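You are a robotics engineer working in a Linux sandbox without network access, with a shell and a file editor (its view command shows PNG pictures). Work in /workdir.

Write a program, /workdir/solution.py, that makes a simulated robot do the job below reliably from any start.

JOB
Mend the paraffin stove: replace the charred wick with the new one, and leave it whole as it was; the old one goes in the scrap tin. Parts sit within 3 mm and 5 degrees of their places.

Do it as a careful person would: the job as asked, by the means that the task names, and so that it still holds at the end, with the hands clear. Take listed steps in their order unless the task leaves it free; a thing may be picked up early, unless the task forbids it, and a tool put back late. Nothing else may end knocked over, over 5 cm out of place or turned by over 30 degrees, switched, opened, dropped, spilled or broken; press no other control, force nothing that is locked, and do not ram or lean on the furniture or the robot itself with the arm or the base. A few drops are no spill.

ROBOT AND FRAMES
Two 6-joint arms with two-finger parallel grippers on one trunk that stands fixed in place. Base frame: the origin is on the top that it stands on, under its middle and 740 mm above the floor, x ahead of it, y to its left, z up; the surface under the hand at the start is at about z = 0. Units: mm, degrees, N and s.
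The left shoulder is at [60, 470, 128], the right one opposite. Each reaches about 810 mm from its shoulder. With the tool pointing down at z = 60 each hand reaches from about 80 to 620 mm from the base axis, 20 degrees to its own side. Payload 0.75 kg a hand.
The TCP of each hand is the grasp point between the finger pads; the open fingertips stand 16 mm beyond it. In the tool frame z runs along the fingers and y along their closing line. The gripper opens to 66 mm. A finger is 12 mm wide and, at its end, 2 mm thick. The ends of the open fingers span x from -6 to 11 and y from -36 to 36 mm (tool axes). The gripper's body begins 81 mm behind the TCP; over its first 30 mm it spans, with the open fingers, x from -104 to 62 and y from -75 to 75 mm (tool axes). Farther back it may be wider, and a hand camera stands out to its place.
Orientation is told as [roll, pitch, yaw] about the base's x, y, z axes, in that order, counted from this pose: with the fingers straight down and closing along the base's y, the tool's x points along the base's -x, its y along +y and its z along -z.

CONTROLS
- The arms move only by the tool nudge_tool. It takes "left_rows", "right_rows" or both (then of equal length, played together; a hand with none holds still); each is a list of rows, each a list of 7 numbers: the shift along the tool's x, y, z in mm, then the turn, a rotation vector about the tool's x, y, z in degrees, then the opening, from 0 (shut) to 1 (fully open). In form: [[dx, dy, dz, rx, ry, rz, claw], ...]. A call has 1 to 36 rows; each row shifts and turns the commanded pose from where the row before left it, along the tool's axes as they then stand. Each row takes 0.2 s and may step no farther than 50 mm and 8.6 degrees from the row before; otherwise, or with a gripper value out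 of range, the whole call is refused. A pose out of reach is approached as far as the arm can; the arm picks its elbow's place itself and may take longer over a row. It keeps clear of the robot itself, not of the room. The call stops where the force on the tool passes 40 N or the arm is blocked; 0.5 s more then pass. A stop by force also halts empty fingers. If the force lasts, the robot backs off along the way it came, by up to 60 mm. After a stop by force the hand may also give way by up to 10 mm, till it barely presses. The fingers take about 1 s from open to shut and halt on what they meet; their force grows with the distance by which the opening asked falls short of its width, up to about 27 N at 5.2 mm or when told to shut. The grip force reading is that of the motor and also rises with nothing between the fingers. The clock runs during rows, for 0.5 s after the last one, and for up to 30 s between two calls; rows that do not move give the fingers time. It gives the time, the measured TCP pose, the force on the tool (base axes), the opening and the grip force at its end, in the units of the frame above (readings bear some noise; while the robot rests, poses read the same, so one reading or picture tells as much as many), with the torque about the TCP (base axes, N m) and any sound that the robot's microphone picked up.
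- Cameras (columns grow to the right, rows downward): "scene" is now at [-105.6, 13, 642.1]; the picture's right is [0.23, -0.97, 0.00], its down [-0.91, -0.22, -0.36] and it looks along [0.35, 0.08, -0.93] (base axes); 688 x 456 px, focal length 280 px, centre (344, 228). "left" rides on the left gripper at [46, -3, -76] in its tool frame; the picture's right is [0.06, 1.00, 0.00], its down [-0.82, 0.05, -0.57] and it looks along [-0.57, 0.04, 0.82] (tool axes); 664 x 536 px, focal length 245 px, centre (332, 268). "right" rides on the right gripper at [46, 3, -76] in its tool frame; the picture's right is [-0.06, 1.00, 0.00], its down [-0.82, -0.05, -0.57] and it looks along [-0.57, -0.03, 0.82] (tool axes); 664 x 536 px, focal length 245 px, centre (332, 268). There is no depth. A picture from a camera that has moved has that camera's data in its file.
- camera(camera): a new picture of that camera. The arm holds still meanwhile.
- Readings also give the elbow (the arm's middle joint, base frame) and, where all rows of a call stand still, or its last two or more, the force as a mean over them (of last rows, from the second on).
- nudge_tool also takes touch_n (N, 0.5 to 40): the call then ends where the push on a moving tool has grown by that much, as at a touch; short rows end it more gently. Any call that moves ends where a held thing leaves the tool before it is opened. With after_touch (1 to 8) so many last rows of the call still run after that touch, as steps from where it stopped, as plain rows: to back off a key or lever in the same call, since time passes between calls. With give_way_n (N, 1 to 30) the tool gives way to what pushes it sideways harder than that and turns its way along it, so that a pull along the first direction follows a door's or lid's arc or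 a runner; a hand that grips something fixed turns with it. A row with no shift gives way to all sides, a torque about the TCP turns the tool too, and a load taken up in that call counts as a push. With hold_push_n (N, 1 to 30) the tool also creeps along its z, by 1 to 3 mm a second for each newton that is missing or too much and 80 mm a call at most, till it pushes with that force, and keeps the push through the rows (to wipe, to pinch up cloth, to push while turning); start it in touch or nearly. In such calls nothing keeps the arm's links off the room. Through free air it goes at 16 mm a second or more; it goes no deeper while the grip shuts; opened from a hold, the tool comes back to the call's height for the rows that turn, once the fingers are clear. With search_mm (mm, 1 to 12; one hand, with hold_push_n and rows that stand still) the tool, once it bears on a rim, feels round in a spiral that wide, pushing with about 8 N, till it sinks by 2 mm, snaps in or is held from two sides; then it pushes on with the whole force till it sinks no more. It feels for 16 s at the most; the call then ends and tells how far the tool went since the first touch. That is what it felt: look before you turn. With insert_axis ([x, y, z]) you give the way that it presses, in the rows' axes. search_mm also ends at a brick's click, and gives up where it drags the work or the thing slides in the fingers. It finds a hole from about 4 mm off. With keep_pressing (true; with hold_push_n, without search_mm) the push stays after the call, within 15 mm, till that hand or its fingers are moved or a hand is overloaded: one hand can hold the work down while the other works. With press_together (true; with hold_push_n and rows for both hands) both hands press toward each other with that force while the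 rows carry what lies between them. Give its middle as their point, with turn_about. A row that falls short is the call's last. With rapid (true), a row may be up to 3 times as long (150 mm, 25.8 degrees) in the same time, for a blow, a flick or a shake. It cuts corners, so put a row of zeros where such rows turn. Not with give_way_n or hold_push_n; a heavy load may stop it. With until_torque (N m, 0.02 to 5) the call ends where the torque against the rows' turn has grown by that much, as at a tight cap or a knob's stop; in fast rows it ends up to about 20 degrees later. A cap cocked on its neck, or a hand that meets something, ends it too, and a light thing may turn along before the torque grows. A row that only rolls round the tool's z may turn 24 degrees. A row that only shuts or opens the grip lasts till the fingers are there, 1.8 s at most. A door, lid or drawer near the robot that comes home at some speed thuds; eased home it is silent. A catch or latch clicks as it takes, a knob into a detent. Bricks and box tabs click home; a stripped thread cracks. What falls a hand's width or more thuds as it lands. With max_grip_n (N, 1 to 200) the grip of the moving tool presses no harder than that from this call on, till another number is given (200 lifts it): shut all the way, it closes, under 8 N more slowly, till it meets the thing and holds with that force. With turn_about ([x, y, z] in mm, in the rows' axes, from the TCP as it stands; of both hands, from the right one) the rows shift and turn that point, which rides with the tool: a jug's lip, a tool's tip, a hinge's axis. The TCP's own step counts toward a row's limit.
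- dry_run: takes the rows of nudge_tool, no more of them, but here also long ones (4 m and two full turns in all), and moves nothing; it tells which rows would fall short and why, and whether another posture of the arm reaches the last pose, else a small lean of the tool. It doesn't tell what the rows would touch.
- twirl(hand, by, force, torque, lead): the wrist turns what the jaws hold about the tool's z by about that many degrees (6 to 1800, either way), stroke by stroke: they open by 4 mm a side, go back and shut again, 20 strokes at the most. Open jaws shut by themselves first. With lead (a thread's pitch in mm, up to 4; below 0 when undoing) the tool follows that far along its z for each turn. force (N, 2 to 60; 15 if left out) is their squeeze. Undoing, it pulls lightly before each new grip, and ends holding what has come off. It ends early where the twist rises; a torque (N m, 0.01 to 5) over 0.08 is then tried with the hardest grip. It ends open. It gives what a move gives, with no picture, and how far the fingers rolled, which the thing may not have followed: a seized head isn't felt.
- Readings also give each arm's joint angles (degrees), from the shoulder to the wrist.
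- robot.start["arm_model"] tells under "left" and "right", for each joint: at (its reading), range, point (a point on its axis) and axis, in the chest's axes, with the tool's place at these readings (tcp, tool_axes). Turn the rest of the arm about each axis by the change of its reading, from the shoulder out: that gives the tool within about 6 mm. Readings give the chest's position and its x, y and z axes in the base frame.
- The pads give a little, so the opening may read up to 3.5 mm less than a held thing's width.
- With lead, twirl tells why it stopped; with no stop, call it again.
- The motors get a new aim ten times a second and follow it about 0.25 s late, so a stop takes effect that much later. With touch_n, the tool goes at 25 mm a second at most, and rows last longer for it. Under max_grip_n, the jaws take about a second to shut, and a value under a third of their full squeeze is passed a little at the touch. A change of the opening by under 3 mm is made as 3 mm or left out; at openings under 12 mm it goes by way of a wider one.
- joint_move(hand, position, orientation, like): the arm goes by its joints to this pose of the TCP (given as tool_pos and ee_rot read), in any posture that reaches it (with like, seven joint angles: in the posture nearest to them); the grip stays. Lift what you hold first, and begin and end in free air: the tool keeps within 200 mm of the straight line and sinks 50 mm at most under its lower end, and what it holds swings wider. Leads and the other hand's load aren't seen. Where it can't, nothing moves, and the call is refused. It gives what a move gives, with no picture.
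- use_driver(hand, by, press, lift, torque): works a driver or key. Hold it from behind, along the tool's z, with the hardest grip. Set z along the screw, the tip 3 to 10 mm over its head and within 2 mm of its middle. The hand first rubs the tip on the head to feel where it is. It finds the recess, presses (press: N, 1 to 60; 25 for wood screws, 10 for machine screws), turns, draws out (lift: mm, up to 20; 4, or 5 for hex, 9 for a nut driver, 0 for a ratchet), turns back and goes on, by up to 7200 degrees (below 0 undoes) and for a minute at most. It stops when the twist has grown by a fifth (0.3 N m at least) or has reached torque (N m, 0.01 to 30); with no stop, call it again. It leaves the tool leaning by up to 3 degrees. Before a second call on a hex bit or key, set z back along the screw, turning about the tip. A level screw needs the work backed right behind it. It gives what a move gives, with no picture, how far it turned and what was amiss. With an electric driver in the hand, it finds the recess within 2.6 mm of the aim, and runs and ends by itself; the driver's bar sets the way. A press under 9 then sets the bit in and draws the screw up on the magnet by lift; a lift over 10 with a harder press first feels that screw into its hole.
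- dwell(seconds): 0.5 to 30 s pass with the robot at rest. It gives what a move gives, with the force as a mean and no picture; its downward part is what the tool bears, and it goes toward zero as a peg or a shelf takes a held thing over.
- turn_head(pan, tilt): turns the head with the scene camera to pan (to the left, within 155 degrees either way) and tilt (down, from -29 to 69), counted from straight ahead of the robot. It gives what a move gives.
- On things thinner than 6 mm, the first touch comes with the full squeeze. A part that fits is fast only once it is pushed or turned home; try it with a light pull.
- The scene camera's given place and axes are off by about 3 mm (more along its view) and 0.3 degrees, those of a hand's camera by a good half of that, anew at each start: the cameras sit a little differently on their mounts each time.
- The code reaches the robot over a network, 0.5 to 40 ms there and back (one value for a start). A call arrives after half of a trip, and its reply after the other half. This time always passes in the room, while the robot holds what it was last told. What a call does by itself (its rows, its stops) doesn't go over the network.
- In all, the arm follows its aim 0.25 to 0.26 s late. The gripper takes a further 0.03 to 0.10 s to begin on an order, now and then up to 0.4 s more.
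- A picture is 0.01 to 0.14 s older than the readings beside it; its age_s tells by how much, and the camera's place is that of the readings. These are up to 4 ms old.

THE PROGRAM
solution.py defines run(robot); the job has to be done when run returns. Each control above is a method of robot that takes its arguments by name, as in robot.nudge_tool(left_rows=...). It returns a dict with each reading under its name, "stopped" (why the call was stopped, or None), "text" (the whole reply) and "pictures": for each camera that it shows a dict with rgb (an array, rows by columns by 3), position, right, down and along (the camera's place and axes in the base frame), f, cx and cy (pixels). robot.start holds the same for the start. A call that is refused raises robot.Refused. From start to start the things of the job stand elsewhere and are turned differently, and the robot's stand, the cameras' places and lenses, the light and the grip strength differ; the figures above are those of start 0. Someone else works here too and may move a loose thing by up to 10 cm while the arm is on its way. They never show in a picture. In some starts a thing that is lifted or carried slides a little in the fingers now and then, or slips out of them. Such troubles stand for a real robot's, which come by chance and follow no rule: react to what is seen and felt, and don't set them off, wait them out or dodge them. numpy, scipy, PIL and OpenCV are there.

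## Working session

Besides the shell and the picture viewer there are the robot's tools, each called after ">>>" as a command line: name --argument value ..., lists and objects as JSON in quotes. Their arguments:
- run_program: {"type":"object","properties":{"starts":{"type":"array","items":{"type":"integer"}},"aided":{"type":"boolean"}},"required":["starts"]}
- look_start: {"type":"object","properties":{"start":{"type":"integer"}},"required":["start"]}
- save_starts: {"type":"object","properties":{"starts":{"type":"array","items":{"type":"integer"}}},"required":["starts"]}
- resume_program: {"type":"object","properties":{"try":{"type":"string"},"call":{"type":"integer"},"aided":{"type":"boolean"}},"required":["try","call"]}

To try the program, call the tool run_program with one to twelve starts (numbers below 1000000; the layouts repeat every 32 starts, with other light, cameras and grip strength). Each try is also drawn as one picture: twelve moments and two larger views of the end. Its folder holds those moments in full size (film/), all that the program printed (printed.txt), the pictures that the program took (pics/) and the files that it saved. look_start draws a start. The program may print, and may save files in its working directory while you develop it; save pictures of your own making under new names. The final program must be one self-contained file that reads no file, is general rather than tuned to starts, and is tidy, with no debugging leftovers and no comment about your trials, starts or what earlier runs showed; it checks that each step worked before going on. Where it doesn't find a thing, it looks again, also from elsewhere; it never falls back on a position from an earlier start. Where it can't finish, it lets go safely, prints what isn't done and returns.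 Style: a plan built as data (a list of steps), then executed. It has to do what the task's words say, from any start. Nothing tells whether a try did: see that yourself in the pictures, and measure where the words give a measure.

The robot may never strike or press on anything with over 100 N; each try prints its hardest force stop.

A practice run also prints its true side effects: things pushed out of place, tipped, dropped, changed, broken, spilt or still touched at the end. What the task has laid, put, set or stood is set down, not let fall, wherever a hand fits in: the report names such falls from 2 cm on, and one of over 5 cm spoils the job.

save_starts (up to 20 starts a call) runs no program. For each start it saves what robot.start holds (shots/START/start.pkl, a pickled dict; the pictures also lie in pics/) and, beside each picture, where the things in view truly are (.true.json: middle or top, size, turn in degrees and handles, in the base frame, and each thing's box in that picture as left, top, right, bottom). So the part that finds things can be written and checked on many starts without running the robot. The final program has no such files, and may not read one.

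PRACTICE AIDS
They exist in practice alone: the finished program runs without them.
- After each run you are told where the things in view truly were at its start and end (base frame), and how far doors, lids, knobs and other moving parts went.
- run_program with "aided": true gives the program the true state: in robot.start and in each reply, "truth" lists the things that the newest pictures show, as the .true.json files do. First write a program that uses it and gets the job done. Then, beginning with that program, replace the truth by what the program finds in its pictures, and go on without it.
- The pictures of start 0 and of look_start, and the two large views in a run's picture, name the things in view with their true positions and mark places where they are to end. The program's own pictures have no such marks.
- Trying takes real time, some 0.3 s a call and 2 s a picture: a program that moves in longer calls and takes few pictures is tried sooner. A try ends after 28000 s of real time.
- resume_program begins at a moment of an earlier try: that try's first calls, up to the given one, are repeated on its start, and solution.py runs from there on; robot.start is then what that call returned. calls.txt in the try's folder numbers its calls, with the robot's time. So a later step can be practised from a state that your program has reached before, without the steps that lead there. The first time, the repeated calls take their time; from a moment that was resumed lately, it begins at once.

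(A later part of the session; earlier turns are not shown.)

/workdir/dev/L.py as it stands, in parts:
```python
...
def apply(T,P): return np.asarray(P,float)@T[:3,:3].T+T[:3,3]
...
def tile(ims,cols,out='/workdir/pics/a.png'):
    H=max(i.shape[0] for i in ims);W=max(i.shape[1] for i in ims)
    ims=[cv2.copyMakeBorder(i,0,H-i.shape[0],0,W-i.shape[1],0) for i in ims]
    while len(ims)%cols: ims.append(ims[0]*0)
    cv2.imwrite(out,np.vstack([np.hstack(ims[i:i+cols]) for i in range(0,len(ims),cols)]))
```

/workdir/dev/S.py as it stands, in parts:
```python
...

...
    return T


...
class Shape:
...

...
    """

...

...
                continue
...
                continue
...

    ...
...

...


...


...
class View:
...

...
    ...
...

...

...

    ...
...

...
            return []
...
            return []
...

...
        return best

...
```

```bash
mkdir -p /workdir/src && cd /workdir && cat > src/a_core.py <<'E'
"""Mend the paraffin stove: strip it, swap the wick, and build it up again.

The arms' readings are some millimetres and degrees off, so every grasp and every fit is aimed by
matching the parts' outlines in the hand camera's picture. Units: mm and degrees; poses are 4 x 4.
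"""
import math
from dataclasses import dataclass

import cv2
import numpy as np
from scipy.spatial import ConvexHull
from scipy.spatial.transform import Rotation


class Trouble(Exception):
    """A step that can't be finished."""


# ---------------------------------------------------------------- poses

UP = np.array([0.0, 0.0, 1.0])


def turn(axis, degrees):
    c, s = math.cos(math.radians(degrees)), math.sin(math.radians(degrees))
    if axis == "x":
        return np.array([[1, 0, 0], [0, c, -s], [0, s, c]])
    if axis == "y":
        return np.array([[c, 0, s], [0, 1, 0], [-s, 0, c]])
    return np.array([[c, -s, 0], [s, c, 0], [0, 0, 1]])


def pose(position=(0, 0, 0), rotation=np.eye(3)):
    T = np.eye(4)
    T[:3, :3], T[:3, 3] = rotation, position
    return T


def inverse(T):
    return pose(-T[:3, :3].T @ T[:3, 3], T[:3, :3].T)


def carry(T, points):
    return np.asarray(points, float) @ T[:3, :3].T + T[:3, 3]


def rotvec(R):
    return Rotation.from_matrix(R).as_rotvec()


def twist(x):
    """The pose of a rotation vector (radians) and a shift."""
    return pose(x[3:], Rotation.from_rotvec(x[:3]).as_matrix())


def untwist(T):
    return np.r_[rotvec(T[:3, :3]), T[:3, 3]]


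def nudged(T, x):
    """T turned about its own origin and shifted, both in the outer frame's axes."""
    return pose(T[:3, 3] + x[3:], Rotation.from_rotvec(x[:3]).as_matrix() @ T[:3, :3])


def raised(T, height):
    return pose(T[:3, 3] + height * UP, T[:3, :3])


def between(A, B, share):
    return nudged(A, share * np.r_[rotvec(B[:3, :3] @ A[:3, :3].T), B[:3, 3] - A[:3, 3]])


def heading(T):
    return math.degrees(math.atan2(T[1, 0] - T[0, 1], T[0, 0] + T[1, 1]))


def tilt(T):
    return math.degrees(math.acos(np.clip(T[2, 2], -1, 1)))


def upright(position, yaw=0.0):
    return pose(position, turn("z", yaw))


def wrapped(degrees, period=360.0):
    return (degrees + period / 2) % period - period / 2


def spread(degrees, mm):
    """A covariance of a twist from its standard deviations."""
    return np.diag(np.r_[np.radians(np.broadcast_to(degrees, 3)), np.broadcast_to(mm, 3)] ** 2)


def into_camera(camera, point):
    """Maps a twist about a point (outer axes) to the same twist in the camera's frame."""
    back = camera[:3, :3].T
    lever = np.cross(np.eye(3), camera[:3, 3] - point).T
    return np.block([[back, np.zeros((3, 3))], [back @ lever, back]])


# ---------------------------------------------------------------- the arms' geometry

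SIDES = {"left": 1.0, "right": -1.0}
FINGERS_DOWN = np.diag([-1.0, 1.0, -1.0])
TOOL_AXES = np.array([[0.0, 0, 1], [0, 1, 0], [-1, 0, 0]])
UPPER_ARM, FOREARM, HAND_LENGTH = np.array([59.55, 0, 300]), 300.0, 199.7
JOINT_LOW = np.array([-172, -100, 24, -170, -100, -170])
JOINT_HIGH = np.array([172, 67, 172, 170, 122, 170])


def shoulder(side):
    return np.array([60, 470 * SIDES[side], 128])


def linkage(side, q):
    """The tool's pose, the elbow and the wrist at these six joint angles."""
    s = -SIDES[side]
    R = turn("z", s * q[0]) @ turn("y", q[1])
    elbow = shoulder(side) + R @ UPPER_ARM
    R = R @ turn("y", q[2] - 90)
    wrist = elbow + FOREARM * R[:, 0]
    R = R @ turn("x", s * q[3]) @ turn("y", q[4]) @ turn("x", s * q[5])
    return pose(wrist + HAND_LENGTH * R[:, 0], R @ TOOL_AXES), elbow, wrist


def forward(side, q):
    return linkage(side, q)[0]


def joints_for(side, T):
    """Joint angles for a tool pose; a pose beyond reach gets a stretched elbow."""
    s = -SIDES[side]
    w = T[:3, 3] - HAND_LENGTH * T[:3, 2] - shoulder(side)
    upper, crank = np.linalg.norm(UPPER_ARM), math.atan2(UPPER_ARM[0], UPPER_ARM[2])
    bend = math.acos(np.clip((w @ w - upper**2 - FOREARM**2) / (2 * upper * FOREARM), -1, 1))
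    sweep = math.atan2(w[1], w[0])
    lift = math.atan2(math.hypot(w[0], w[1]), w[2]) - crank
    lift -= math.atan2(FOREARM * math.sin(bend), upper + FOREARM * math.cos(bend))
    arm = turn("z", math.degrees(sweep)) @ turn("y", math.degrees(lift + bend + crank) - 90)
    M = arm.T @ T[:3, :3] @ TOOL_AXES.T
    wrist = s * math.atan2(M[1, 0], -M[2, 0]), math.acos(np.clip(M[0, 0], -1, 1)), s * math.atan2(M[0, 1], M[0, 2])
    return np.degrees([s * sweep, lift, bend + crank, *wrist])


def reachable(q):
    return bool(np.all(q > JOINT_LOW) and np.all(q < JOINT_HIGH) and q[4] > 12)


def joint_twists(side, q):
    """The tool's twist (about the TCP, base axes) for one degree of each joint."""
    T = forward(side, q)
    moved = [forward(side, q + 0.01 * step) for step in np.eye(6)]
    return np.array([np.r_[rotvec(M[:3, :3] @ T[:3, :3].T), M[:3, 3] - T[:3, 3]] for M in moved]).T / 0.01


def bearing(side, point):
    d = np.asarray(point[:2]) - shoulder(side)[:2]
    return math.degrees(math.atan2(d[1], d[0]))


def tool_axes(azimuth, lean):
    """Fingers down and leaning toward the azimuth, closing level across it."""
    return turn("z", azimuth) @ turn("y", -lean) @ FINGERS_DOWN

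E
cat > src/b_vision.py <<'E'

# ---------------------------------------------------------------- shapes and their outlines

UNSEEN, SMOOTH, SHARP = -1, 0, 1


class Shape:
    """A body of revolution about z, with any flat-sided pieces.

    section: its (radius, height, kind) corners, anticlockwise. lines: straight edges as (start, end,
    normals of the two faces that meet there). blocks: convex pieces as half spaces; they hide things.
    """

    def __init__(self, section=(), lines=(), blocks=()):
        section = np.reshape(np.array(section, float), (-1, 3))
        self.corners, self.kinds = section[:, :2], section[:, 2]
        self.lines, self.blocks = lines, blocks

    def round_outline(self, eye, pitch):
        """Rows of (corner, next corner, share, angle, tangent), about `pitch` radians apart to the eye."""
        corners, rows = self.corners, [np.zeros((0, 7))]
        sides = np.diff(corners, axis=0)
        normals = np.c_[sides[:, 1], -sides[:, 0]] / np.linalg.norm(sides, axis=1)[:, None]
        away, toward = math.hypot(eye[0], eye[1]), math.atan2(eye[1], eye[0])
        for i, (r, z) in enumerate(corners):
            if r <= 0 or self.kinds[i] == UNSEEN:
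                continue
            distance = max(30.0, math.hypot(away - r / 2, eye[2] - z))
            count = int(np.clip(2 * math.pi * r / distance / pitch, 16, 200))
            a = (np.arange(count) + 0.5) * 2 * math.pi / count
            first, second = (n[0] * (away * np.cos(a) - r) + n[1] * (eye[2] - z) > 0
                             for n in normals[[i - 1, i % len(normals)]])
            a = a[first | second if self.kinds[i] == SHARP else first ^ second] + toward
            rows.append(np.c_[np.full((len(a), 2), i), 0 * a, a, -np.sin(a), np.cos(a), 0 * a])
        for i, ((r, z), side, n) in enumerate(zip(corners, sides, normals)):
            if n[0] < 0.05 or self.kinds[i] == self.kinds[i + 1] == UNSEEN:
                continue
            graze = (r - n[1] / n[0] * (eye[2] - z)) / max(away, 1e-6)
            if abs(graze) < 1:
                for a in (toward - math.acos(graze), toward + math.acos(graze)):
                    out = np.array([math.cos(a), math.sin(a), 0])
                    along = side[0] * out + side[1] * UP
                    t = self.shares(r * out + z * UP - eye, along, pitch)
                    rows.append(np.c_[np.tile([i, i + 1], (len(t), 1)), t, np.tile([a, *along], (len(t), 1))])
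        return np.vstack(rows)

    @staticmethod
    def shares(ray, along, pitch):
        ray = ray + along / 2
        seen = math.sqrt(max((along @ along) * (ray @ ray) - (along @ ray) ** 2, 0)) / (ray @ ray)
        count = int(np.clip(seen / pitch, 1, 200))
        return (np.arange(count) + 0.5) / count

    def outline(self, eye, pitch):
        """Points on the edges and silhouettes that face the eye, with their tangents."""
        rows = self.round_outline(eye, pitch)
        first, second = self.corners[rows[:, 0].astype(int)], self.corners[rows[:, 1].astype(int)]
        r, z = (first + (second - first) * rows[:, 2:3]).T
        points, tangents = [np.c_[r * np.cos(rows[:, 3]), r * np.sin(rows[:, 3]), z]], [rows[:, 4:]]
        for start, end, *normals in self.lines:
            if any((eye - start) @ n > 0 for n in normals):
                t = self.shares(start - eye, end - start, pitch)
                points.append(start + t[:, None] * (end - start))
                tangents.append(np.tile(end - start, (len(t), 1)))
        return np.vstack(points), np.vstack(tangents)

    def hides(self, points, eye, skin=1.5):
        """Whether the shape lies between each point and the eye."""
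        length = np.linalg.norm(eye - points, axis=1)[:, None]
        ray = (eye - points) / length
        r, z = self.corners[:-1].T
        dr, dz = np.diff(self.corners, axis=0).T
        dz = np.where(np.abs(dz) < 1e-3, 1e-3, dz)
        u0, u1 = (points[:, 2:] - z) / dz, ray[:, 2:] / dz
        r0, r1 = r + dr * u0, dr * u1
        a = (ray[:, :2] ** 2).sum(1)[:, None] - r1**2
        b = (points[:, :2] * ray[:, :2]).sum(1)[:, None] - r0 * r1
        square = b * b - a * ((points[:, :2] ** 2).sum(1)[:, None] - r0**2)
        hidden = np.zeros(len(points), bool)
        for sign in (-1, 1):
            t = (sign * np.sqrt(np.maximum(square, 0)) - b) / np.where(a == 0, 1e-12, a)
            hidden |= ((square > 0) & (t > skin) & (t < length) & (np.abs(u0 + u1 * t - 0.5) <= 0.5)).any(1)
        for planes in self.blocks:
            slope = ray @ planes[:, :3].T
            t = -(points @ planes[:, :3].T + planes[:, 3]) / np.where(slope == 0, 1e-12, slope)
            enter = np.maximum(np.where(slope < 0, t, -np.inf).max(1), skin)
            hidden |= enter < np.minimum(np.where(slope >= 0, t, np.inf).min(1), length[:, 0])
        return hidden


def half_spaces(points):
    return np.unique(ConvexHull(points).equations.round(6), axis=0)


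def plate(section, half_width, yaw):
    """Edges and half spaces of an upright plate with this anticlockwise (x, z) section."""
    R, lines = turn("z", yaw), []
    corners = np.array([[x, 0, z] for x, z in section], float) @ R.T
    sides = np.roll(corners, -1, axis=0) - corners
    across = R[:, 1] * half_width
    normals = np.cross(across, sides)
    for i, (corner, side) in enumerate(zip(corners, sides)):
        lines += [(corner + a, corner + side + a, normals[i], a) for a in (across, -across)]
        lines.append((corner - across, corner + across, normals[i], normals[i - 1]))
    return lines, half_spaces(np.vstack([corners + across, corners - across]))


# ---------------------------------------------------------------- matching outlines in a picture

FINGER_EDGES = np.array([[16.1, 19.0, -22], [8.9, 0.37, 16.4], [-1.1, 0.08, 15.7], [-24.7, 6.6, -50]])
FINGER_HULLS = (np.vstack([FINGER_EDGES, [[9, 2, 16.4], [20, 4, -33], [20, 27, -33], [-25, 30, -58]]]),
                np.array([[x, y, z] for x, z in ((20, -33), (27, -45), (5, -75), (-30, -85)) for y in (5, 50)]))


def camera_pose(picture):
    axes = np.c_[picture["right"], picture["down"], picture["along"]]
    return pose(picture["position"], Rotation.from_matrix(axes).as_matrix())


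class View:
    """A picture, prepared for finding edges. Its methods take points in the camera's frame."""

    def __init__(self, picture):
        self.focal, self.centre = picture["f"], np.array([picture["cx"], picture["cy"]]) - 0.5
        self.image = cv2.GaussianBlur(picture["rgb"].astype(np.float32), (0, 0), 0.8)
        level = np.sqrt(cv2.GaussianBlur(self.image.mean(2), (0, 0), 2.0) + 15)[..., None] / 10
        self.slopes = [cv2.Sobel(self.image, -1, dx, 1 - dx, ksize=1) / (2 * level) for dx in (1, 0)]
        self.free = np.zeros(self.image.shape[:2], bool)
        self.free[3:-3, 3:-3] = True

    def mask_fingers(self, mount, gap):
        mask = np.zeros(self.free.shape, np.uint8)
        for hull in FINGER_HULLS:
            for side in (-1, 1):
                pixels = self.project(carry(inverse(mount), (hull + [0, gap / 2, 0]) * [1, side, 1]))
                cv2.fillConvexPoly(mask, cv2.convexHull(pixels.round().astype(np.int32)), 1)
        self.free &= cv2.dilate(mask, np.ones((7, 7), np.uint8)) == 0

    def project(self, points):
        return self.focal * points[..., :2] / np.maximum(points[..., 2:], 1.0) + self.centre

    def sample(self, layer, pixels):
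        x, y = np.moveaxis(pixels, -1, 0).astype(np.float32)
        return cv2.remap(layer, x, y, cv2.INTER_LINEAR, borderMode=cv2.BORDER_REFLECT)

    def shows(self, points):
        column, row = np.moveaxis(self.project(points).round().astype(int), -1, 0)
        rows, columns = self.free.shape
        return (points[..., 2] > 15) & self.free[np.clip(row, 0, rows - 1), np.clip(column, 0, columns - 1)]

    def marks(self, items, others=(), spacing=4.0):
        """The visible outline of (shape, pose) items: its points, their pixels and normals there."""
        found = [[carry(T, p), t @ T[:3, :3].T] for shape, T in items
                 for p, t in [shape.outline(inverse(T)[:3, 3], spacing / self.focal)]]
        points, tangents = (np.vstack(column) for column in zip(*found))
        keep = self.shows(points)
        for shape, T in [*items, *others]:
            keep[keep] = ~shape.hides(carry(inverse(T), points[keep]), inverse(T)[:3, 3])
        points, tangents = points[keep], tangents[keep]
        pixels = self.project(points)
        along = self.project(points + 1e-3 * tangents) - pixels
        along /= np.maximum(np.linalg.norm(along, axis=1), 1e-12)[:, None]
        return points, pixels, np.c_[-along[:, 1], along[:, 0]]

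    def slopes_at(self, pixels, normals):
        """The colours' slopes across and along an outline; pixels holds a row for each normal."""
        gx, gy = (self.sample(layer, pixels) for layer in self.slopes)
        nx, ny = normals[:, 0, None, None], normals[:, 1, None, None]
        return gx * nx + gy * ny, gy * nx - gx * ny

    def edges(self, pixels, normals, reach):
        """How far along each normal the nearest clear edge lies, and its weight from 0 to 1."""
        offsets = np.arange(-reach - 1, reach + 1.01, 0.5)
        along = np.c_[normals[:, 1], -normals[:, 0]]
        slope = sum(self.slopes_at((pixels + k * along)[:, None] + offsets[:, None] * normals[:, None], normals)[0]
                    for k in (-1.5, 0, 1.5))
        size = np.linalg.norm(slope, axis=2) / 3
        middle = size[:, 2:-2]
        merit = ((middle >= size[:, 1:-3]) & (middle > size[:, 3:-1])) * middle / (middle + 8)
        merit *= np.exp(-0.5 * (offsets[2:-2] / (0.6 * reach)) ** 2)
        best, row = merit.argmax(1) + 2, np.arange(len(size))
        before, peak, after = size[row, best - 2], size[row, best], size[row, best + 2]
        fraction = np.clip((before - after) / (2 * np.minimum(before - 2 * peak + after, -1e-6)), -0.5, 0.5)
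        return offsets[best] + fraction, (merit.max(1) > 0) * peak**2 / (peak**2 + 9)

    def edginess(self, pixels, normals):
        across, along = (np.linalg.norm(slope, axis=2) for slope in self.slopes_at(pixels, normals))
        size = np.maximum(across - along, 0)
        return size / (size + 4)

    def leverage(self, points, normals):
        """How many pixels each point moves along its normal for a twist in the camera's frame."""
        depth = points[:, 2:]
        g = self.focal * np.c_[normals / depth, -(normals * points[:, :2]).sum(1)[:, None] / depth**2]
        return np.c_[np.cross(points, g), g]

    def first_guesses(self, items, others, covariance, count=4):
        """Likely motions of the items within their covariance, by sliding the outline over the picture."""
        points, pixels, normals = self.marks(items, others, spacing=7.0)
        if len(points) < 10:
            return []
        J = self.leverage(np.tile(points.mean(0), (2, 1)), np.eye(2))
        scatter = J @ covariance @ J.T
        reach = min(3 * math.sqrt(scatter.diagonal().max()), 60)
        if reach < 4:
            return []
        gain = covariance @ J.T @ np.linalg.inv(scatter)
        steps = np.arange(-reach, reach + 0.1, 1.5)
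        twists = np.stack(np.meshgrid(steps, steps), -1).reshape(-1, 2) @ gain.T
        moved = points[:, None] + np.cross(twists[:, :3], points[:, None]) + twists[:, 3:]
        merit = self.edginess(self.project(moved), normals).mean(0).reshape(len(steps), -1).astype(np.float32)
        merit = cv2.GaussianBlur(merit, (0, 0), 0.8)
        peaks = np.flatnonzero(merit >= cv2.dilate(merit, np.ones((3, 3))))
        return [twist(twists[i]) for i in peaks[np.argsort(-merit.flat[peaks])][:count]]

    def match(self, items, covariance, others=()):
        """The rigid motion of the items, within a covariance, that lays their outline on the edges."""
        stiffness, best = np.linalg.inv(covariance + spread(0.01, 0.01)), Match(np.eye(4), covariance, 0.0, 0)
        for motion in [np.eye(4), *self.first_guesses(items, others, covariance)]:
            found = self.refine(items, others, motion, stiffness)
            if found.merit > best.merit:
                best = found
        return best

    def refine(self, items, others, motion, stiffness):
        for reach in (7, 5, 4, 3, 2, 2):
            points, pixels, normals = self.marks([(shape, motion @ T) for shape, T in items], others)
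            if len(points) < 10:
                return Match(motion, np.linalg.inv(stiffness), 0.0, 0)
            offsets, clear = self.edges(pixels, normals, reach)
            J, step, so_far = self.leverage(points, normals), np.zeros(6), untwist(motion)
            for _ in range(5):
                weights = clear / (1 + ((offsets - J @ step) / (0.25 * reach)) ** 2) ** 2 / max(1.0, 0.3 * reach) ** 2
                information = J.T @ (J * weights[:, None]) + stiffness
                step = np.linalg.solve(information, J.T @ (weights * offsets) - stiffness @ so_far)
            motion = twist(step) @ motion
        score = float(np.mean(clear * np.exp(-0.5 * ((offsets - J @ step) / 0.7) ** 2)))
        surprise = untwist(motion) @ stiffness @ untwist(motion)
        return Match(motion, np.linalg.inv(information), score, len(points), surprise)


@dataclass
class Match:
    motion: np.ndarray
    covariance: np.ndarray
    score: float  # the share of the outline that lies on an edge
    count: int
    surprise: float = 0.0

    @property
    def merit(self):
        return self.score - 0.003 * self.surprise

E
cat > src/d_hand.py <<'E'

# ---------------------------------------------------------------- one hand

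FULL_GAP = 66.0
PAD = np.array([3.5, 0.0, 10.0])  # where the fingers bear, in the tool's frame
SAG = np.array([0, 0.45, 0.45, 0, 0.3, 0])  # how far the joints hang below their command
DRIFT = spread(0.5, 1.5)  # the part of the readings' error that changes with posture


class Hand:
    """An arm and its camera. Poses are true ones, in the base frame, unless they are called readings.

    The readings' error is estimated by a Kalman filter over six joint offsets, a shift of the whole arm
    and a twist that drifts with posture. The joints' friction acts as slack, which each move takes up.
    """

    def __init__(self, rig, side):
        self.rig, self.side = rig, side
        self.claw, self.held, self.hold = 1.0, None, None
        self.slack = np.array([0.12, 0.5, 0.3, 0.15, 0.15, 0.15])
        self.aim, self.play = self.joints(), np.zeros(6)
        self.error, self.last_look = np.zeros(15), self.aim
        self.doubt = np.diag(np.r_[1.0, 0.6, 0.8, 1.5, 2.0, 2.0, 3.0, 3.0, 3.0, np.sqrt(DRIFT.diagonal())] ** 2)
        self.mount = inverse(self.reading()) @ camera_pose(rig.robot.start["pictures"][side])

    # -- where it is

    def read(self, name):
        return self.rig.state[f"{self.side}_{name}"]

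    def reading(self):
        turned = Rotation.from_euler("xyz", self.read("ee_rot"), degrees=True).as_matrix()
        return pose(self.read("tool_pos"), turned @ FINGERS_DOWN)

    def joints(self):
        return joints_for(self.side, self.reading())

    def error_map(self, q):
        return np.c_[joint_twists(self.side, q), np.eye(6)[:, 3:], np.eye(6)]

    def pose_at(self, q):
        return nudged(forward(self.side, q), self.error_map(q) @ self.error)

    def pose(self):
        return self.pose_at(self.joints())

    def joints_to(self, goal):
        q = joints_for(self.side, goal)
        for _ in range(2):
            q = joints_for(self.side, nudged(goal, -self.error_map(q) @ self.error))
        return q

    def load(self):
        """The pose of the thing in the fingers."""
        return self.pose() @ self.hold

    # -- seeing

    def calibrate(self, picture):
        """Finds where the camera sits on the hand, from the edges of the fingers."""
        lines = []
        for side in (-1, 1):
            corners = (FINGER_EDGES + [0, self.read("finger_gap") / 2, 0]) * [1, side, 1]
            lines += [(a, b, self.mount[:3, 3] - a) for a, b in zip(corners, corners[1:])]
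        found = View(picture).match([(Shape(lines=lines), inverse(self.mount))], spread(0.15, (1.3, 1.3, 2.3)))
        if found.score > 0.6:
            self.mount = self.mount @ inverse(found.motion)
        return found.score > 0.6

    def look(self):
        view = View(self.rig.picture(self.side))
        view.mask_fingers(self.mount, self.read("finger_gap"))
        self.let_drift(np.abs(self.joints() - self.last_look).max())
        self.last_look = self.joints()
        return view

    def let_drift(self, degrees):
        keep = np.r_[np.ones(9), np.full(6, math.exp(-0.03 - degrees / 40))]
        self.error *= keep
        self.doubt *= np.outer(keep, keep)
        self.doubt[9:, 9:] += DRIFT * (1 - keep[-1] ** 2)

    def in_camera(self, things):
        back = inverse(self.pose() @ self.mount)
        return [(t.shape, inverse(self.mount) @ self.hold if t is self.held else back @ t.pose) for t in things]

    def find(self, view, things, others, looseness, least=0.4):
        """Matches things that stand together; corrects them, within their looseness, and the hand."""
        tool = self.pose()
        camera = tool @ self.mount
        by_hand = -into_camera(camera, tool[:3, 3]) @ self.error_map(self.joints())
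        by_thing = into_camera(camera, things[0].pose[:3, 3])
        prior = by_hand @ self.doubt @ by_hand.T + by_thing @ looseness @ by_thing.T
        found = view.match(self.in_camera(things), prior, self.in_camera(t for t in others if t not in things))
        if found.merit < least:
            return False
        gain = self.doubt @ by_hand.T @ np.linalg.inv(prior)
        self.error += gain @ untwist(found.motion)
        self.doubt -= gain @ (prior - found.covariance) @ gain.T
        if looseness.any():
            motion = self.pose() @ self.mount @ found.motion @ inverse(camera)
            for thing in things:
                thing.pose = motion @ thing.pose
        return True

    def find_load(self, view, others, looseness, least=0.4):
        """Matches the thing in the fingers and corrects how it is held."""
        by_thing = into_camera(self.mount, PAD)
        found = view.match(self.in_camera([self.held]), by_thing @ looseness @ by_thing.T,
                           self.in_camera(t for t in others if t is not self.held))
        if found.merit >= least:
            self.hold = self.mount @ found.motion @ inverse(self.mount) @ self.hold
        return found.merit >= least

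    # -- moving

    def anchor(self):
        """In free air: takes the place that the arm has come to as its aim."""
        q = self.joints()
        self.aim, self.play = q, np.clip(self.aim + self.play - q, -self.slack, self.slack)

    def run(self, path, pace=25.0, rest=0, **options):
        """Moves the aim through these joint angles, at up to `pace` mm a row; tells why it was stopped."""
        rows = []
        for q in path:
            here = forward(self.side, self.aim + self.play - SAG)
            self.play = np.where(np.abs(q - self.aim) > 0.03, np.sign(q - self.aim) * self.slack, self.play)
            self.aim = np.array(q, float)
            step = untwist(inverse(here) @ forward(self.side, self.aim + self.play - SAG))
            count = max(1, math.ceil(max(np.linalg.norm(step[3:]) / pace, math.degrees(np.linalg.norm(step[:3])) / 6)))
            for i in range(count):
                shift = Rotation.from_rotvec(-step[:3] * i / count).apply(step[3:] / count)
                rows.append([*shift.tolist(), *np.degrees(step[:3] / count).tolist(), self.claw])
        rows += [[0.0] * 6 + [self.claw]] * rest
        for i in range(0, len(rows), 36):
            stopped = self.rig.call("nudge_tool", **{f"{self.side}_rows": rows[i:i + 36]}, **options)["stopped"]
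            if stopped:
                self.anchor()
                return stopped
        return None

    def line(self, start, goal, spacing=25.0):
        """Joint angles along the straight way between two poses."""
        span = max(np.linalg.norm(goal[:3, 3] - start[:3, 3]) / spacing,
                   math.degrees(np.linalg.norm(rotvec(goal[:3, :3] @ start[:3, :3].T))) / 6)
        count = max(1, math.ceil(span))
        return [self.joints_to(between(start, goal, (i + 1) / count)) for i in range(count)]

    def glide(self, goal, pace=25.0):
        """Straight through free air."""
        self.anchor()
        stopped = self.run(self.line(self.pose(), goal), pace)
        if stopped:
            raise Trouble(f"the {self.side} hand was stopped: {stopped}")

    def trim(self, point, goal, tolerance=0.4, tries=6):
        """Brings a point of the tool's frame to a goal by the three big joints, as the wrist moves in jerks."""
        for _ in range(tries):
            self.anchor()
            miss = goal - carry(self.pose(), point)
            if np.linalg.norm(miss * [1, 1, 0.4]) < tolerance:
                break
            self.run([self.aim + self.big_joint_step(point, miss)], pace=8.0)

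    def big_joint_step(self, point, shift):
        twists = joint_twists(self.side, self.aim)[:, :3].T
        rates = twists[:, 3:] + np.cross(twists[:, :3], forward(self.side, self.aim)[:3, :3] @ point)
        return np.r_[np.linalg.solve(rates.T, shift), 0, 0, 0]

    def settle(self, goal, point=PAD, tolerance=0.4):
        """Comes to a pose in free air: first in its turn, then exactly with one point."""
        for _ in range(4):
            if np.abs(self.joints_to(goal) - self.joints()).max() < 0.7:
                break
            self.glide(goal, pace=15.0)
        self.trim(point, carry(goal, point), tolerance)

    def gauge_slack(self):
        """Measures the big joints' slack by how far a swing there and back falls short."""
        swing = np.array([1.5, -1.5, 1.5, 0, 0, 0])
        self.anchor()
        middle, ends = self.aim, []
        for sign in (1, -1, 1):
            self.run([middle + sign * swing], pace=8.0)
            ends.append(self.joints())
        short = np.abs(swing) - np.abs(ends[0] + ends[2] - 2 * ends[1]) / 4
        self.slack[:3] = np.clip(self.slack + short, 0.05, 1.2)[:3]

    def set_gap(self, gap, **options):
        self.claw = float(np.clip(gap / FULL_GAP, 0, 1))
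        return self.run([], rest=3, **options)

E
cat > src/c_parts.py <<'E'

# ---------------------------------------------------------------- the parts
TANK = Shape([(0,0,-1),(98,0,-1),(100,3,-1),(100,38.4,0),(98.5,42.6,0),(95.7,45.3,0),(60,60,1),(56,72,1),(56,84,1),(52,84,1),(52,72,1),(19,72,1),(19,116,1),(0,116,-1)])
DRUM = Shape([(45,0,-1),(49.2,0,1),(49.2,172,1),(45.8,172,1),(25.85,172,1),(25.85,170,-1),(45,170,-1),(45,0,-1)])
FINS = [plate([(30, 12), (62, 12), (85, 26), (85, 34), (30, 34)], 4, yaw) for yaw in (45, 135, 225, 315)]
SUPPORT = Shape([(50.2,0,-1),(54.9,0,1),(54.9,12,1),(50.2,12,-1),(50.2,0,-1)], [line for lines, _ in FINS for line in lines], [block for _, block in FINS])
SPREADER = Shape([(0,8,-1),(28.5,8,-1),(28.5,12,1),(7,12,1),(7,32,-1),(6,33,1),(0,33,-1)])


@dataclass(eq=False)
class Thing:
    name: str
    shape: Shape
    pose: np.ndarray


class Rig:
    def __init__(self, robot):
        self.robot, self.state = robot, robot.start

    def call(self, name, **arguments):
        self.state = getattr(self.robot, name)(**arguments)
        return self.state

    def picture(self, camera):
        return self.robot.camera(camera=camera)["pictures"][camera]

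E
cat > dev/hooks.py <<'E'

# ======== development hooks (never part of the final program)
import pickle as _pk, time as _tm
np.set_printoptions(precision=2, suppress=True, linewidth=220)
DBG = dict(n=0, log=[], tag='')
_call, _pic, _match = Rig.call, Rig.picture, View.match
def _c(self, name, **k):
    DBG['n'] += 1; r = _call(self, name, **k)
    if r.get('stopped'): print('   !! call', DBG['n'], 'stopped:', r['stopped'])
    for line in r['text'].split('\n'):
        if 'sound' in line or 'heard' in line: print('   !! call', DBG['n'], line)
    return r
def _p(self, cam):
    DBG['n'] += 1; p = _pic(self, cam); DBG['pic'] = (DBG['n'], cam); DBG['truth'] = None; return p
def _names(): return {id(v): k for k, v in globals().items() if isinstance(v, Shape)}
def _m(self, items, cov, others=(), **k):
    f = _match(self, items, cov, others, **k); nm = _names()
    enc = lambda its: [(nm.get(id(s)), T) for s, T in its]
    DBG['log'].append(dict(pic=DBG.get('pic'), items=enc(items), others=enc(others), cov=cov, X=f.motion, score=f.score, free=np.packbits(self.free), sum=float(self.image.sum())))
    x = untwist(f.motion); c = items[0][1][:3, 3]
    print(f"      m{len(DBG['log'])-1} {DBG.get('pic')} {'+'.join(str(nm.get(id(s)))[:5] for s, _ in items)} sc {f.score:.2f} n {f.count} sur {f.surprise:.1f} rot {np.degrees(np.linalg.norm(x[:3])):.1f} d {carry(f.motion, c) - c}")
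    return f
Rig.call, Rig.picture, View.match = _c, _p, _m
_run = run
def run(robot):
    try: _run(robot)
    finally: _pk.dump(DBG['log'], open('log.pkl', 'wb')); print('cpu', _tm.process_time())
E
cat > dev/x1.py <<'E'

def st(h,tag=''):
    print(DBG['n'],tag,h.side,'p',h.pose()[:3,3],'lag',h.pose()[:3,3]-h.pose_at(h.aim)[:3,3],'F',h.read('contact_force'),'gap',h.read('finger_gap'),h.read('gripper_force'))
def grasp_pose(point,az,lean):
    R=tool_axes(az,lean); return pose(np.array(point,float)-R@PAD,R)
def vertical(h,dz,pace=6,seg=20):
    T=h.pose_at(h.aim); n=math.ceil(abs(dz)/seg)
    for i in range(n):
        h.run(h.line(raised(T,dz*i/n),raised(T,dz*(i+1)/n),5),pace); st(h,'  v')
def run(robot):
    rig=Rig(robot); L,R=Hand(rig,'left'),Hand(rig,'right')
    for h in (L,R): h.calibrate(robot.start['pictures'][h.side])
    S=np.array([t for t in robot.start['truth'] if t['name']=='stove drum'][0]['centre'])*[1,1,0]
    tank,drum,sup=Thing('tank',TANK,pose(S)),Thing('drum',DRUM,pose(S+72*UP)),Thing('sup',SUPPORT,pose(S+232*UP))
    world=[tank,drum,sup]; NONE=np.zeros((6,6))
    for h in (L,R):
        a=bearing(h.side,S); u=turn('z',a)[:,0]
        h.glide(pose(S-150*u+320*UP,tool_axes(a,25))); h.gauge_slack(); print(h.side,'slack',h.slack)
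        h.find(h.look(),world,world,NONE); print(h.error)
        if h is L: h.glide(pose(S-250*u+340*UP,tool_axes(a,25)))
    h=R; G=grasp_pose(S+turn('z',-45)@[57.5,0,261],45,30)
    h.glide(raised(G,35)); h.find(h.look(),world,world,NONE)
    h.settle(raised(G,20)); st(h); h.find(h.look(),world,world,NONE); h.settle(G); st(h); print(G[:3,3]); h.find(h.look(),world,world,NONE)
    h.trim(PAD,carry(G,PAD)); h.anchor(); h.set_gap(0); st(h,'closed')
    h.held,h.hold=sup,inverse(h.pose())@sup.pose
    vertical(h,30,seg=10); v=h.look(); h.find_load(v,world,spread(4,2)); h.find(v,[tank,drum],world,NONE); print('load',h.load()[:3,3],tilt(h.load()),heading(h.load()))
    rig.picture('scene')
    P=upright([420,-380,0],-35)
    h.glide(raised(P,270)@inverse(h.hold)); h.glide(raised(P,20)@inverse(h.hold)); h.settle(raised(P,10)@inverse(h.hold)); h.find_load(h.look(),world,spread(4,2)); h.anchor()
    vertical(h,-18,seg=3); sup.pose=h.load(); h.held=None; h.set_gap(66); st(h,'open'); h.anchor(); vertical(h,40,seg=40)
    h.find(h.look(),[sup],world,spread((0,0,3),(3,3,0))); print(sup.pose[:3,3],heading(sup.pose))
    h.glide(pose([250,-420,300],tool_axes(20,25)))
    # drum
    h=L; world=[tank,drum]; a=-75; G=grasp_pose(S+turn('z',a+90)@[36.5,0,236.5],a,35)
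    h.glide(raised(G,50)); h.set_gap(42); h.find(h.look(),world,world,NONE)
    h.settle(raised(G,22)); h.find(h.look(),world,world,NONE); h.settle(G); st(h); print(G[:3,3]); h.find(h.look(),world,world,NONE)
    h.trim(PAD,carry(G,PAD)); h.anchor(); h.set_gap(0); st(h,'closed')
    h.held,h.hold=drum,inverse(h.pose())@drum.pose
    for dz in (20,20,40,40,45):
        vertical(h,dz); v=h.look(); h.find_load(v,world,spread(3,2)); h.find(v,[tank],world,NONE); print('load',h.load()[:3,3],h.load()[:3,2]*57.3,heading(h.load()))
        D=upright([*S[:2],h.load()[2,3]],heading(h.load())); h.settle(D@inverse(h.hold),h.hold[:3,3]); h.anchor()
    rig.picture('scene')
    for p,yaw in (((S[0]+95,S[1]-10,235),8),((S[0]+115,S[1]-45,110),8),((335,-90,70),12),((335,-90,12),12)): h.glide(upright(p,yaw)@inverse(h.hold)); st(h,'carry')
    h.find_load(h.look(),world,spread(3,2)); h.settle(upright((335,-90,12),12)@inverse(h.hold)); h.anchor()
    vertical(h,-18,seg=3); drum.pose=h.load(); h.held=None; h.set_gap(42); st(h,'open'); h.anchor(); vertical(h,40,seg=40)
    h.find(h.look(),[drum],world,spread(0,(3,3,0))); print(drum.pose[:3,3])
    h.glide(pose([300,100,330],tool_axes(-60,35))); h.set_gap(66)
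    for h in (L,R):
        a=bearing(h.side,S); u=turn('z',a)[:,0]
        for back,z,lean in ((150,300,25),(0,250,20),(70,230,35),(70,180,40),(90,140,45),(150,200,35),(250,300,30)):
            h.glide(pose(S-back*u+z*UP,tool_axes(a,lean))); h.find(h.look(),[tank],[],NONE,.3)
    rig.picture('scene')
E
cat > dev/mk.sh <<'E'
#!/bin/bash
# usage: mk.sh [experiment.py] ; builds solution.py (with hooks) and dev/S.py (library only)
cd /workdir
cat src/*.py > dev/S.py
cat src/*.py $1 dev/hooks.py > solution.py
python3 -c "import ast;ast.parse(open('solution.py').read())"
E
chmod +x dev/mk.sh; dev/mk.sh dev/x1.py; cd dev; python3 - <<'E'
from S import *
import pickle,time
class Rb: pass
for s in range(32):
    r=Rb(); r.start=pickle.load(open(f'/workdir/shots/{s}/start.pkl','rb')); rig=Rig(r)
    for side in SIDES:
        h=Hand(rig,side); ok=h.calibrate(r.start['pictures'][side])
        if not ok or s<2: print(s,side,ok,h.mount[:3,3].round(1))
t=time.time(); h.joints_to(h.pose()); print(time.time()-t)
E
```

```text
0 left True [ 48.9  -2.4 -77.8]
0 right True [ 48.3   2.7 -75.5]
1 left True [ 45.7  -1.4 -77.4]
1 right True [ 46.8   3.9 -77.1]
0.002832651138305664
```

```bash
cd /workdir && ls -la . src dev runs && cat src/a_core.py
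```

```text
.:
total 72
drwxr-xr-x  8 agent agent  4096 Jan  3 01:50 .
drwxr-xr-x 22 root  root   4096 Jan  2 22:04 ..
drwxr-xr-x  2 agent agent  4096 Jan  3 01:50 dev
-rw-r--r--  1 agent agent   673 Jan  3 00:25 lay.py
drwxr-xr-x  2 agent agent  4096 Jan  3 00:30 pics
drwxr-xr-x  8 agent agent  4096 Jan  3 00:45 runs
drwxr-xr-x 34 agent agent  4096 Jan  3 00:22 shots
-rw-r--r--  1 agent agent 34011 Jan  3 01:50 solution.py
drwxr-xr-x  2 agent agent  4096 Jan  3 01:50 src
drwxr-xr-x  3 agent agent  4096 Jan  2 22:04 start0

dev:
total 132
drwxr-xr-x 2 agent agent  4096 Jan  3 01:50 .
drwxr-xr-x 8 agent agent  4096 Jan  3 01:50 ..
-rw-r--r-- 1 agent agent 14312 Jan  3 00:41 L.py
-rw-r--r-- 1 agent agent 28618 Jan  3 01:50 S.py
-rw-r--r-- 1 agent agent  2425 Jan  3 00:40 ba.py
-rw-r--r-- 1 agent agent  1633 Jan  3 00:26 base0.py
-rw-r--r-- 1 agent agent   547 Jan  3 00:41 geo0.py
-rw-r--r-- 1 agent agent  1564 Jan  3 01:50 hooks.py
-rw-r--r-- 1 agent agent  1525 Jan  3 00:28 kin.py
-rw-r--r-- 1 agent agent  3158 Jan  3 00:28 lib0.py
-rwxr-xr-x 1 agent agent   246 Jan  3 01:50 mk.sh
-rw-r--r-- 1 agent agent  1026 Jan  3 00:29 sheet.py
-rw-r--r-- 1 agent agent  1044 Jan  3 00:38 t1.py
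-rw-r--r-- 1 agent agent   978 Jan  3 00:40 t2.py
-rw-r--r-- 1 agent agent   635 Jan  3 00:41 t3.py
-rw-r--r-- 1 agent agent   798 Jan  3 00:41 t4.py
-rw-r--r-- 1 agent agent  2572 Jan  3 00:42 t5.py
-rw-r--r-- 1 agent agent   842 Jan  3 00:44 t6.py
-rw-r--r-- 1 agent agent   555 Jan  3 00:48 t7.py
-rw-r--r-- 1 agent agent   846 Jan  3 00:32 tools0.py
-rw-r--r-- 1 agent agent  9761 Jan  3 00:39 vis0.py
-rw-r--r-- 1 agent agent  3829 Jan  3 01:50 x1.py

runs:
total 32
drwxr-xr-x 8 agent agent 4096 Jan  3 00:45 .
drwxr-xr-x 8 agent agent 4096 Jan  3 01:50 ..
drwxr-xr-x 3 agent agent 4096 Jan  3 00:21 002_start1
drwxr-xr-x 4 agent agent 4096 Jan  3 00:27 004_start1
drwxr-xr-x 4 agent agent 4096 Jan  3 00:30 005_start1
drwxr-xr-x 4 agent agent 4096 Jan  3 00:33 006_start1
drwxr-xr-x 4 agent agent 4096 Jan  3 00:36 007_start1
drwxr-xr-x 4 agent agent 4096 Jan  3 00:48 008_start1

src:
total 48
drwxr-xr-x 2 agent agent  4096 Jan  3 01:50 .
drwxr-xr-x 8 agent agent  4096 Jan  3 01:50 ..
-rw-r--r-- 1 agent agent  5224 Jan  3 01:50 a_core.py
-rw-r--r-- 1 agent agent 13481 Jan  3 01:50 b_vision.py
-rw-r--r-- 1 agent agent  1125 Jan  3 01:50 c_parts.py
-rw-r--r-- 1 agent agent  8788 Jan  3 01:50 d_hand.py
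"""Mend the paraffin stove: strip it, swap the wick, and build it up again.

The arms' readings are some millimetres and degrees off, so every grasp and every fit is aimed by
matching the parts' outlines in the hand camera's picture. Units: mm and degrees; poses are 4 x 4.
"""
import math
from dataclasses import dataclass

import cv2
import numpy as np
from scipy.spatial import ConvexHull
from scipy.spatial.transform import Rotation


class Trouble(Exception):
    """A step that can't be finished."""


# ---------------------------------------------------------------- poses

UP = np.array([0.0, 0.0, 1.0])


def turn(axis, degrees):
    c, s = math.cos(math.radians(degrees)), math.sin(math.radians(degrees))
    if axis == "x":
        return np.array([[1, 0, 0], [0, c, -s], [0, s, c]])
    if axis == "y":
        return np.array([[c, 0, s], [0, 1, 0], [-s, 0, c]])
    return np.array([[c, -s, 0], [s, c, 0], [0, 0, 1]])


def pose(position=(0, 0, 0), rotation=np.eye(3)):
    T = np.eye(4)
    T[:3, :3], T[:3, 3] = rotation, position
    return T


def inverse(T):
    return pose(-T[:3, :3].T @ T[:3, 3], T[:3, :3].T)


def carry(T, points):
    return np.asarray(points, float) @ T[:3, :3].T + T[:3, 3]


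def rotvec(R):
    return Rotation.from_matrix(R).as_rotvec()


def twist(x):
    """The pose of a rotation vector (radians) and a shift."""
    return pose(x[3:], Rotation.from_rotvec(x[:3]).as_matrix())


def untwist(T):
    return np.r_[rotvec(T[:3, :3]), T[:3, 3]]


def nudged(T, x):
    """T turned about its own origin and shifted, both in the outer frame's axes."""
    return pose(T[:3, 3] + x[3:], Rotation.from_rotvec(x[:3]).as_matrix() @ T[:3, :3])


def raised(T, height):
    return pose(T[:3, 3] + height * UP, T[:3, :3])


def between(A, B, share):
    return nudged(A, share * np.r_[rotvec(B[:3, :3] @ A[:3, :3].T), B[:3, 3] - A[:3, 3]])


def heading(T):
    return math.degrees(math.atan2(T[1, 0] - T[0, 1], T[0, 0] + T[1, 1]))


def tilt(T):
    return math.degrees(math.acos(np.clip(T[2, 2], -1, 1)))


def upright(position, yaw=0.0):
    return pose(position, turn("z", yaw))


def wrapped(degrees, period=360.0):
    return (degrees + period / 2) % period - period / 2


def spread(degrees, mm):
    """A covariance of a twist from its standard deviations."""
    return np.diag(np.r_[np.radians(np.broadcast_to(degrees, 3)), np.broadcast_to(mm, 3)] ** 2)


def into_camera(camera, point):
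    """Maps a twist about a point (outer axes) to the same twist in the camera's frame."""
    back = camera[:3, :3].T
    lever = np.cross(np.eye(3), camera[:3, 3] - point).T
    return np.block([[back, np.zeros((3, 3))], [back @ lever, back]])


# ---------------------------------------------------------------- the arms' geometry

SIDES = {"left": 1.0, "right": -1.0}
FINGERS_DOWN = np.diag([-1.0, 1.0, -1.0])
TOOL_AXES = np.array([[0.0, 0, 1], [0, 1, 0], [-1, 0, 0]])
UPPER_ARM, FOREARM, HAND_LENGTH = np.array([59.55, 0, 300]), 300.0, 199.7
JOINT_LOW = np.array([-172, -100, 24, -170, -100, -170])
JOINT_HIGH = np.array([172, 67, 172, 170, 122, 170])


def shoulder(side):
    return np.array([60, 470 * SIDES[side], 128])


def linkage(side, q):
    """The tool's pose, the elbow and the wrist at these six joint angles."""
    s = -SIDES[side]
    R = turn("z", s * q[0]) @ turn("y", q[1])
    elbow = shoulder(side) + R @ UPPER_ARM
    R = R @ turn("y", q[2] - 90)
    wrist = elbow + FOREARM * R[:, 0]
    R = R @ turn("x", s * q[3]) @ turn("y", q[4]) @ turn("x", s * q[5])
    return pose(wrist + HAND_LENGTH * R[:, 0], R @ TOOL_AXES), elbow, wrist


def forward(side, q):
    return linkage(side, q)[0]


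def joints_for(side, T):
    """Joint angles for a tool pose; a pose beyond reach gets a stretched elbow."""
    s = -SIDES[side]
    w = T[:3, 3] - HAND_LENGTH * T[:3, 2] - shoulder(side)
    upper, crank = np.linalg.norm(UPPER_ARM), math.atan2(UPPER_ARM[0], UPPER_ARM[2])
    bend = math.acos(np.clip((w @ w - upper**2 - FOREARM**2) / (2 * upper * FOREARM), -1, 1))
    sweep = math.atan2(w[1], w[0])
    lift = math.atan2(math.hypot(w[0], w[1]), w[2]) - crank
    lift -= math.atan2(FOREARM * math.sin(bend), upper + FOREARM * math.cos(bend))
    arm = turn("z", math.degrees(sweep)) @ turn("y", math.degrees(lift + bend + crank) - 90)
    M = arm.T @ T[:3, :3] @ TOOL_AXES.T
    wrist = s * math.atan2(M[1, 0], -M[2, 0]), math.acos(np.clip(M[0, 0], -1, 1)), s * math.atan2(M[0, 1], M[0, 2])
    return np.degrees([s * sweep, lift, bend + crank, *wrist])


def reachable(q):
    return bool(np.all(q > JOINT_LOW) and np.all(q < JOINT_HIGH) and q[4] > 12)


def joint_twists(side, q):
    """The tool's twist (about the TCP, base axes) for one degree of each joint."""
    T = forward(side, q)
    moved = [forward(side, q + 0.01 * step) for step in np.eye(6)]
    return np.array([np.r_[rotvec(M[:3, :3] @ T[:3, :3].T), M[:3, 3] - T[:3, 3]] for M in moved]).T / 0.01


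def bearing(side, point):
    d = np.asarray(point[:2]) - shoulder(side)[:2]
    return math.degrees(math.atan2(d[1], d[0]))


def tool_axes(azimuth, lean):
    """Fingers down and leaning toward the azimuth, closing level across it."""
    return turn("z", azimuth) @ turn("y", -lean) @ FINGERS_DOWN
```

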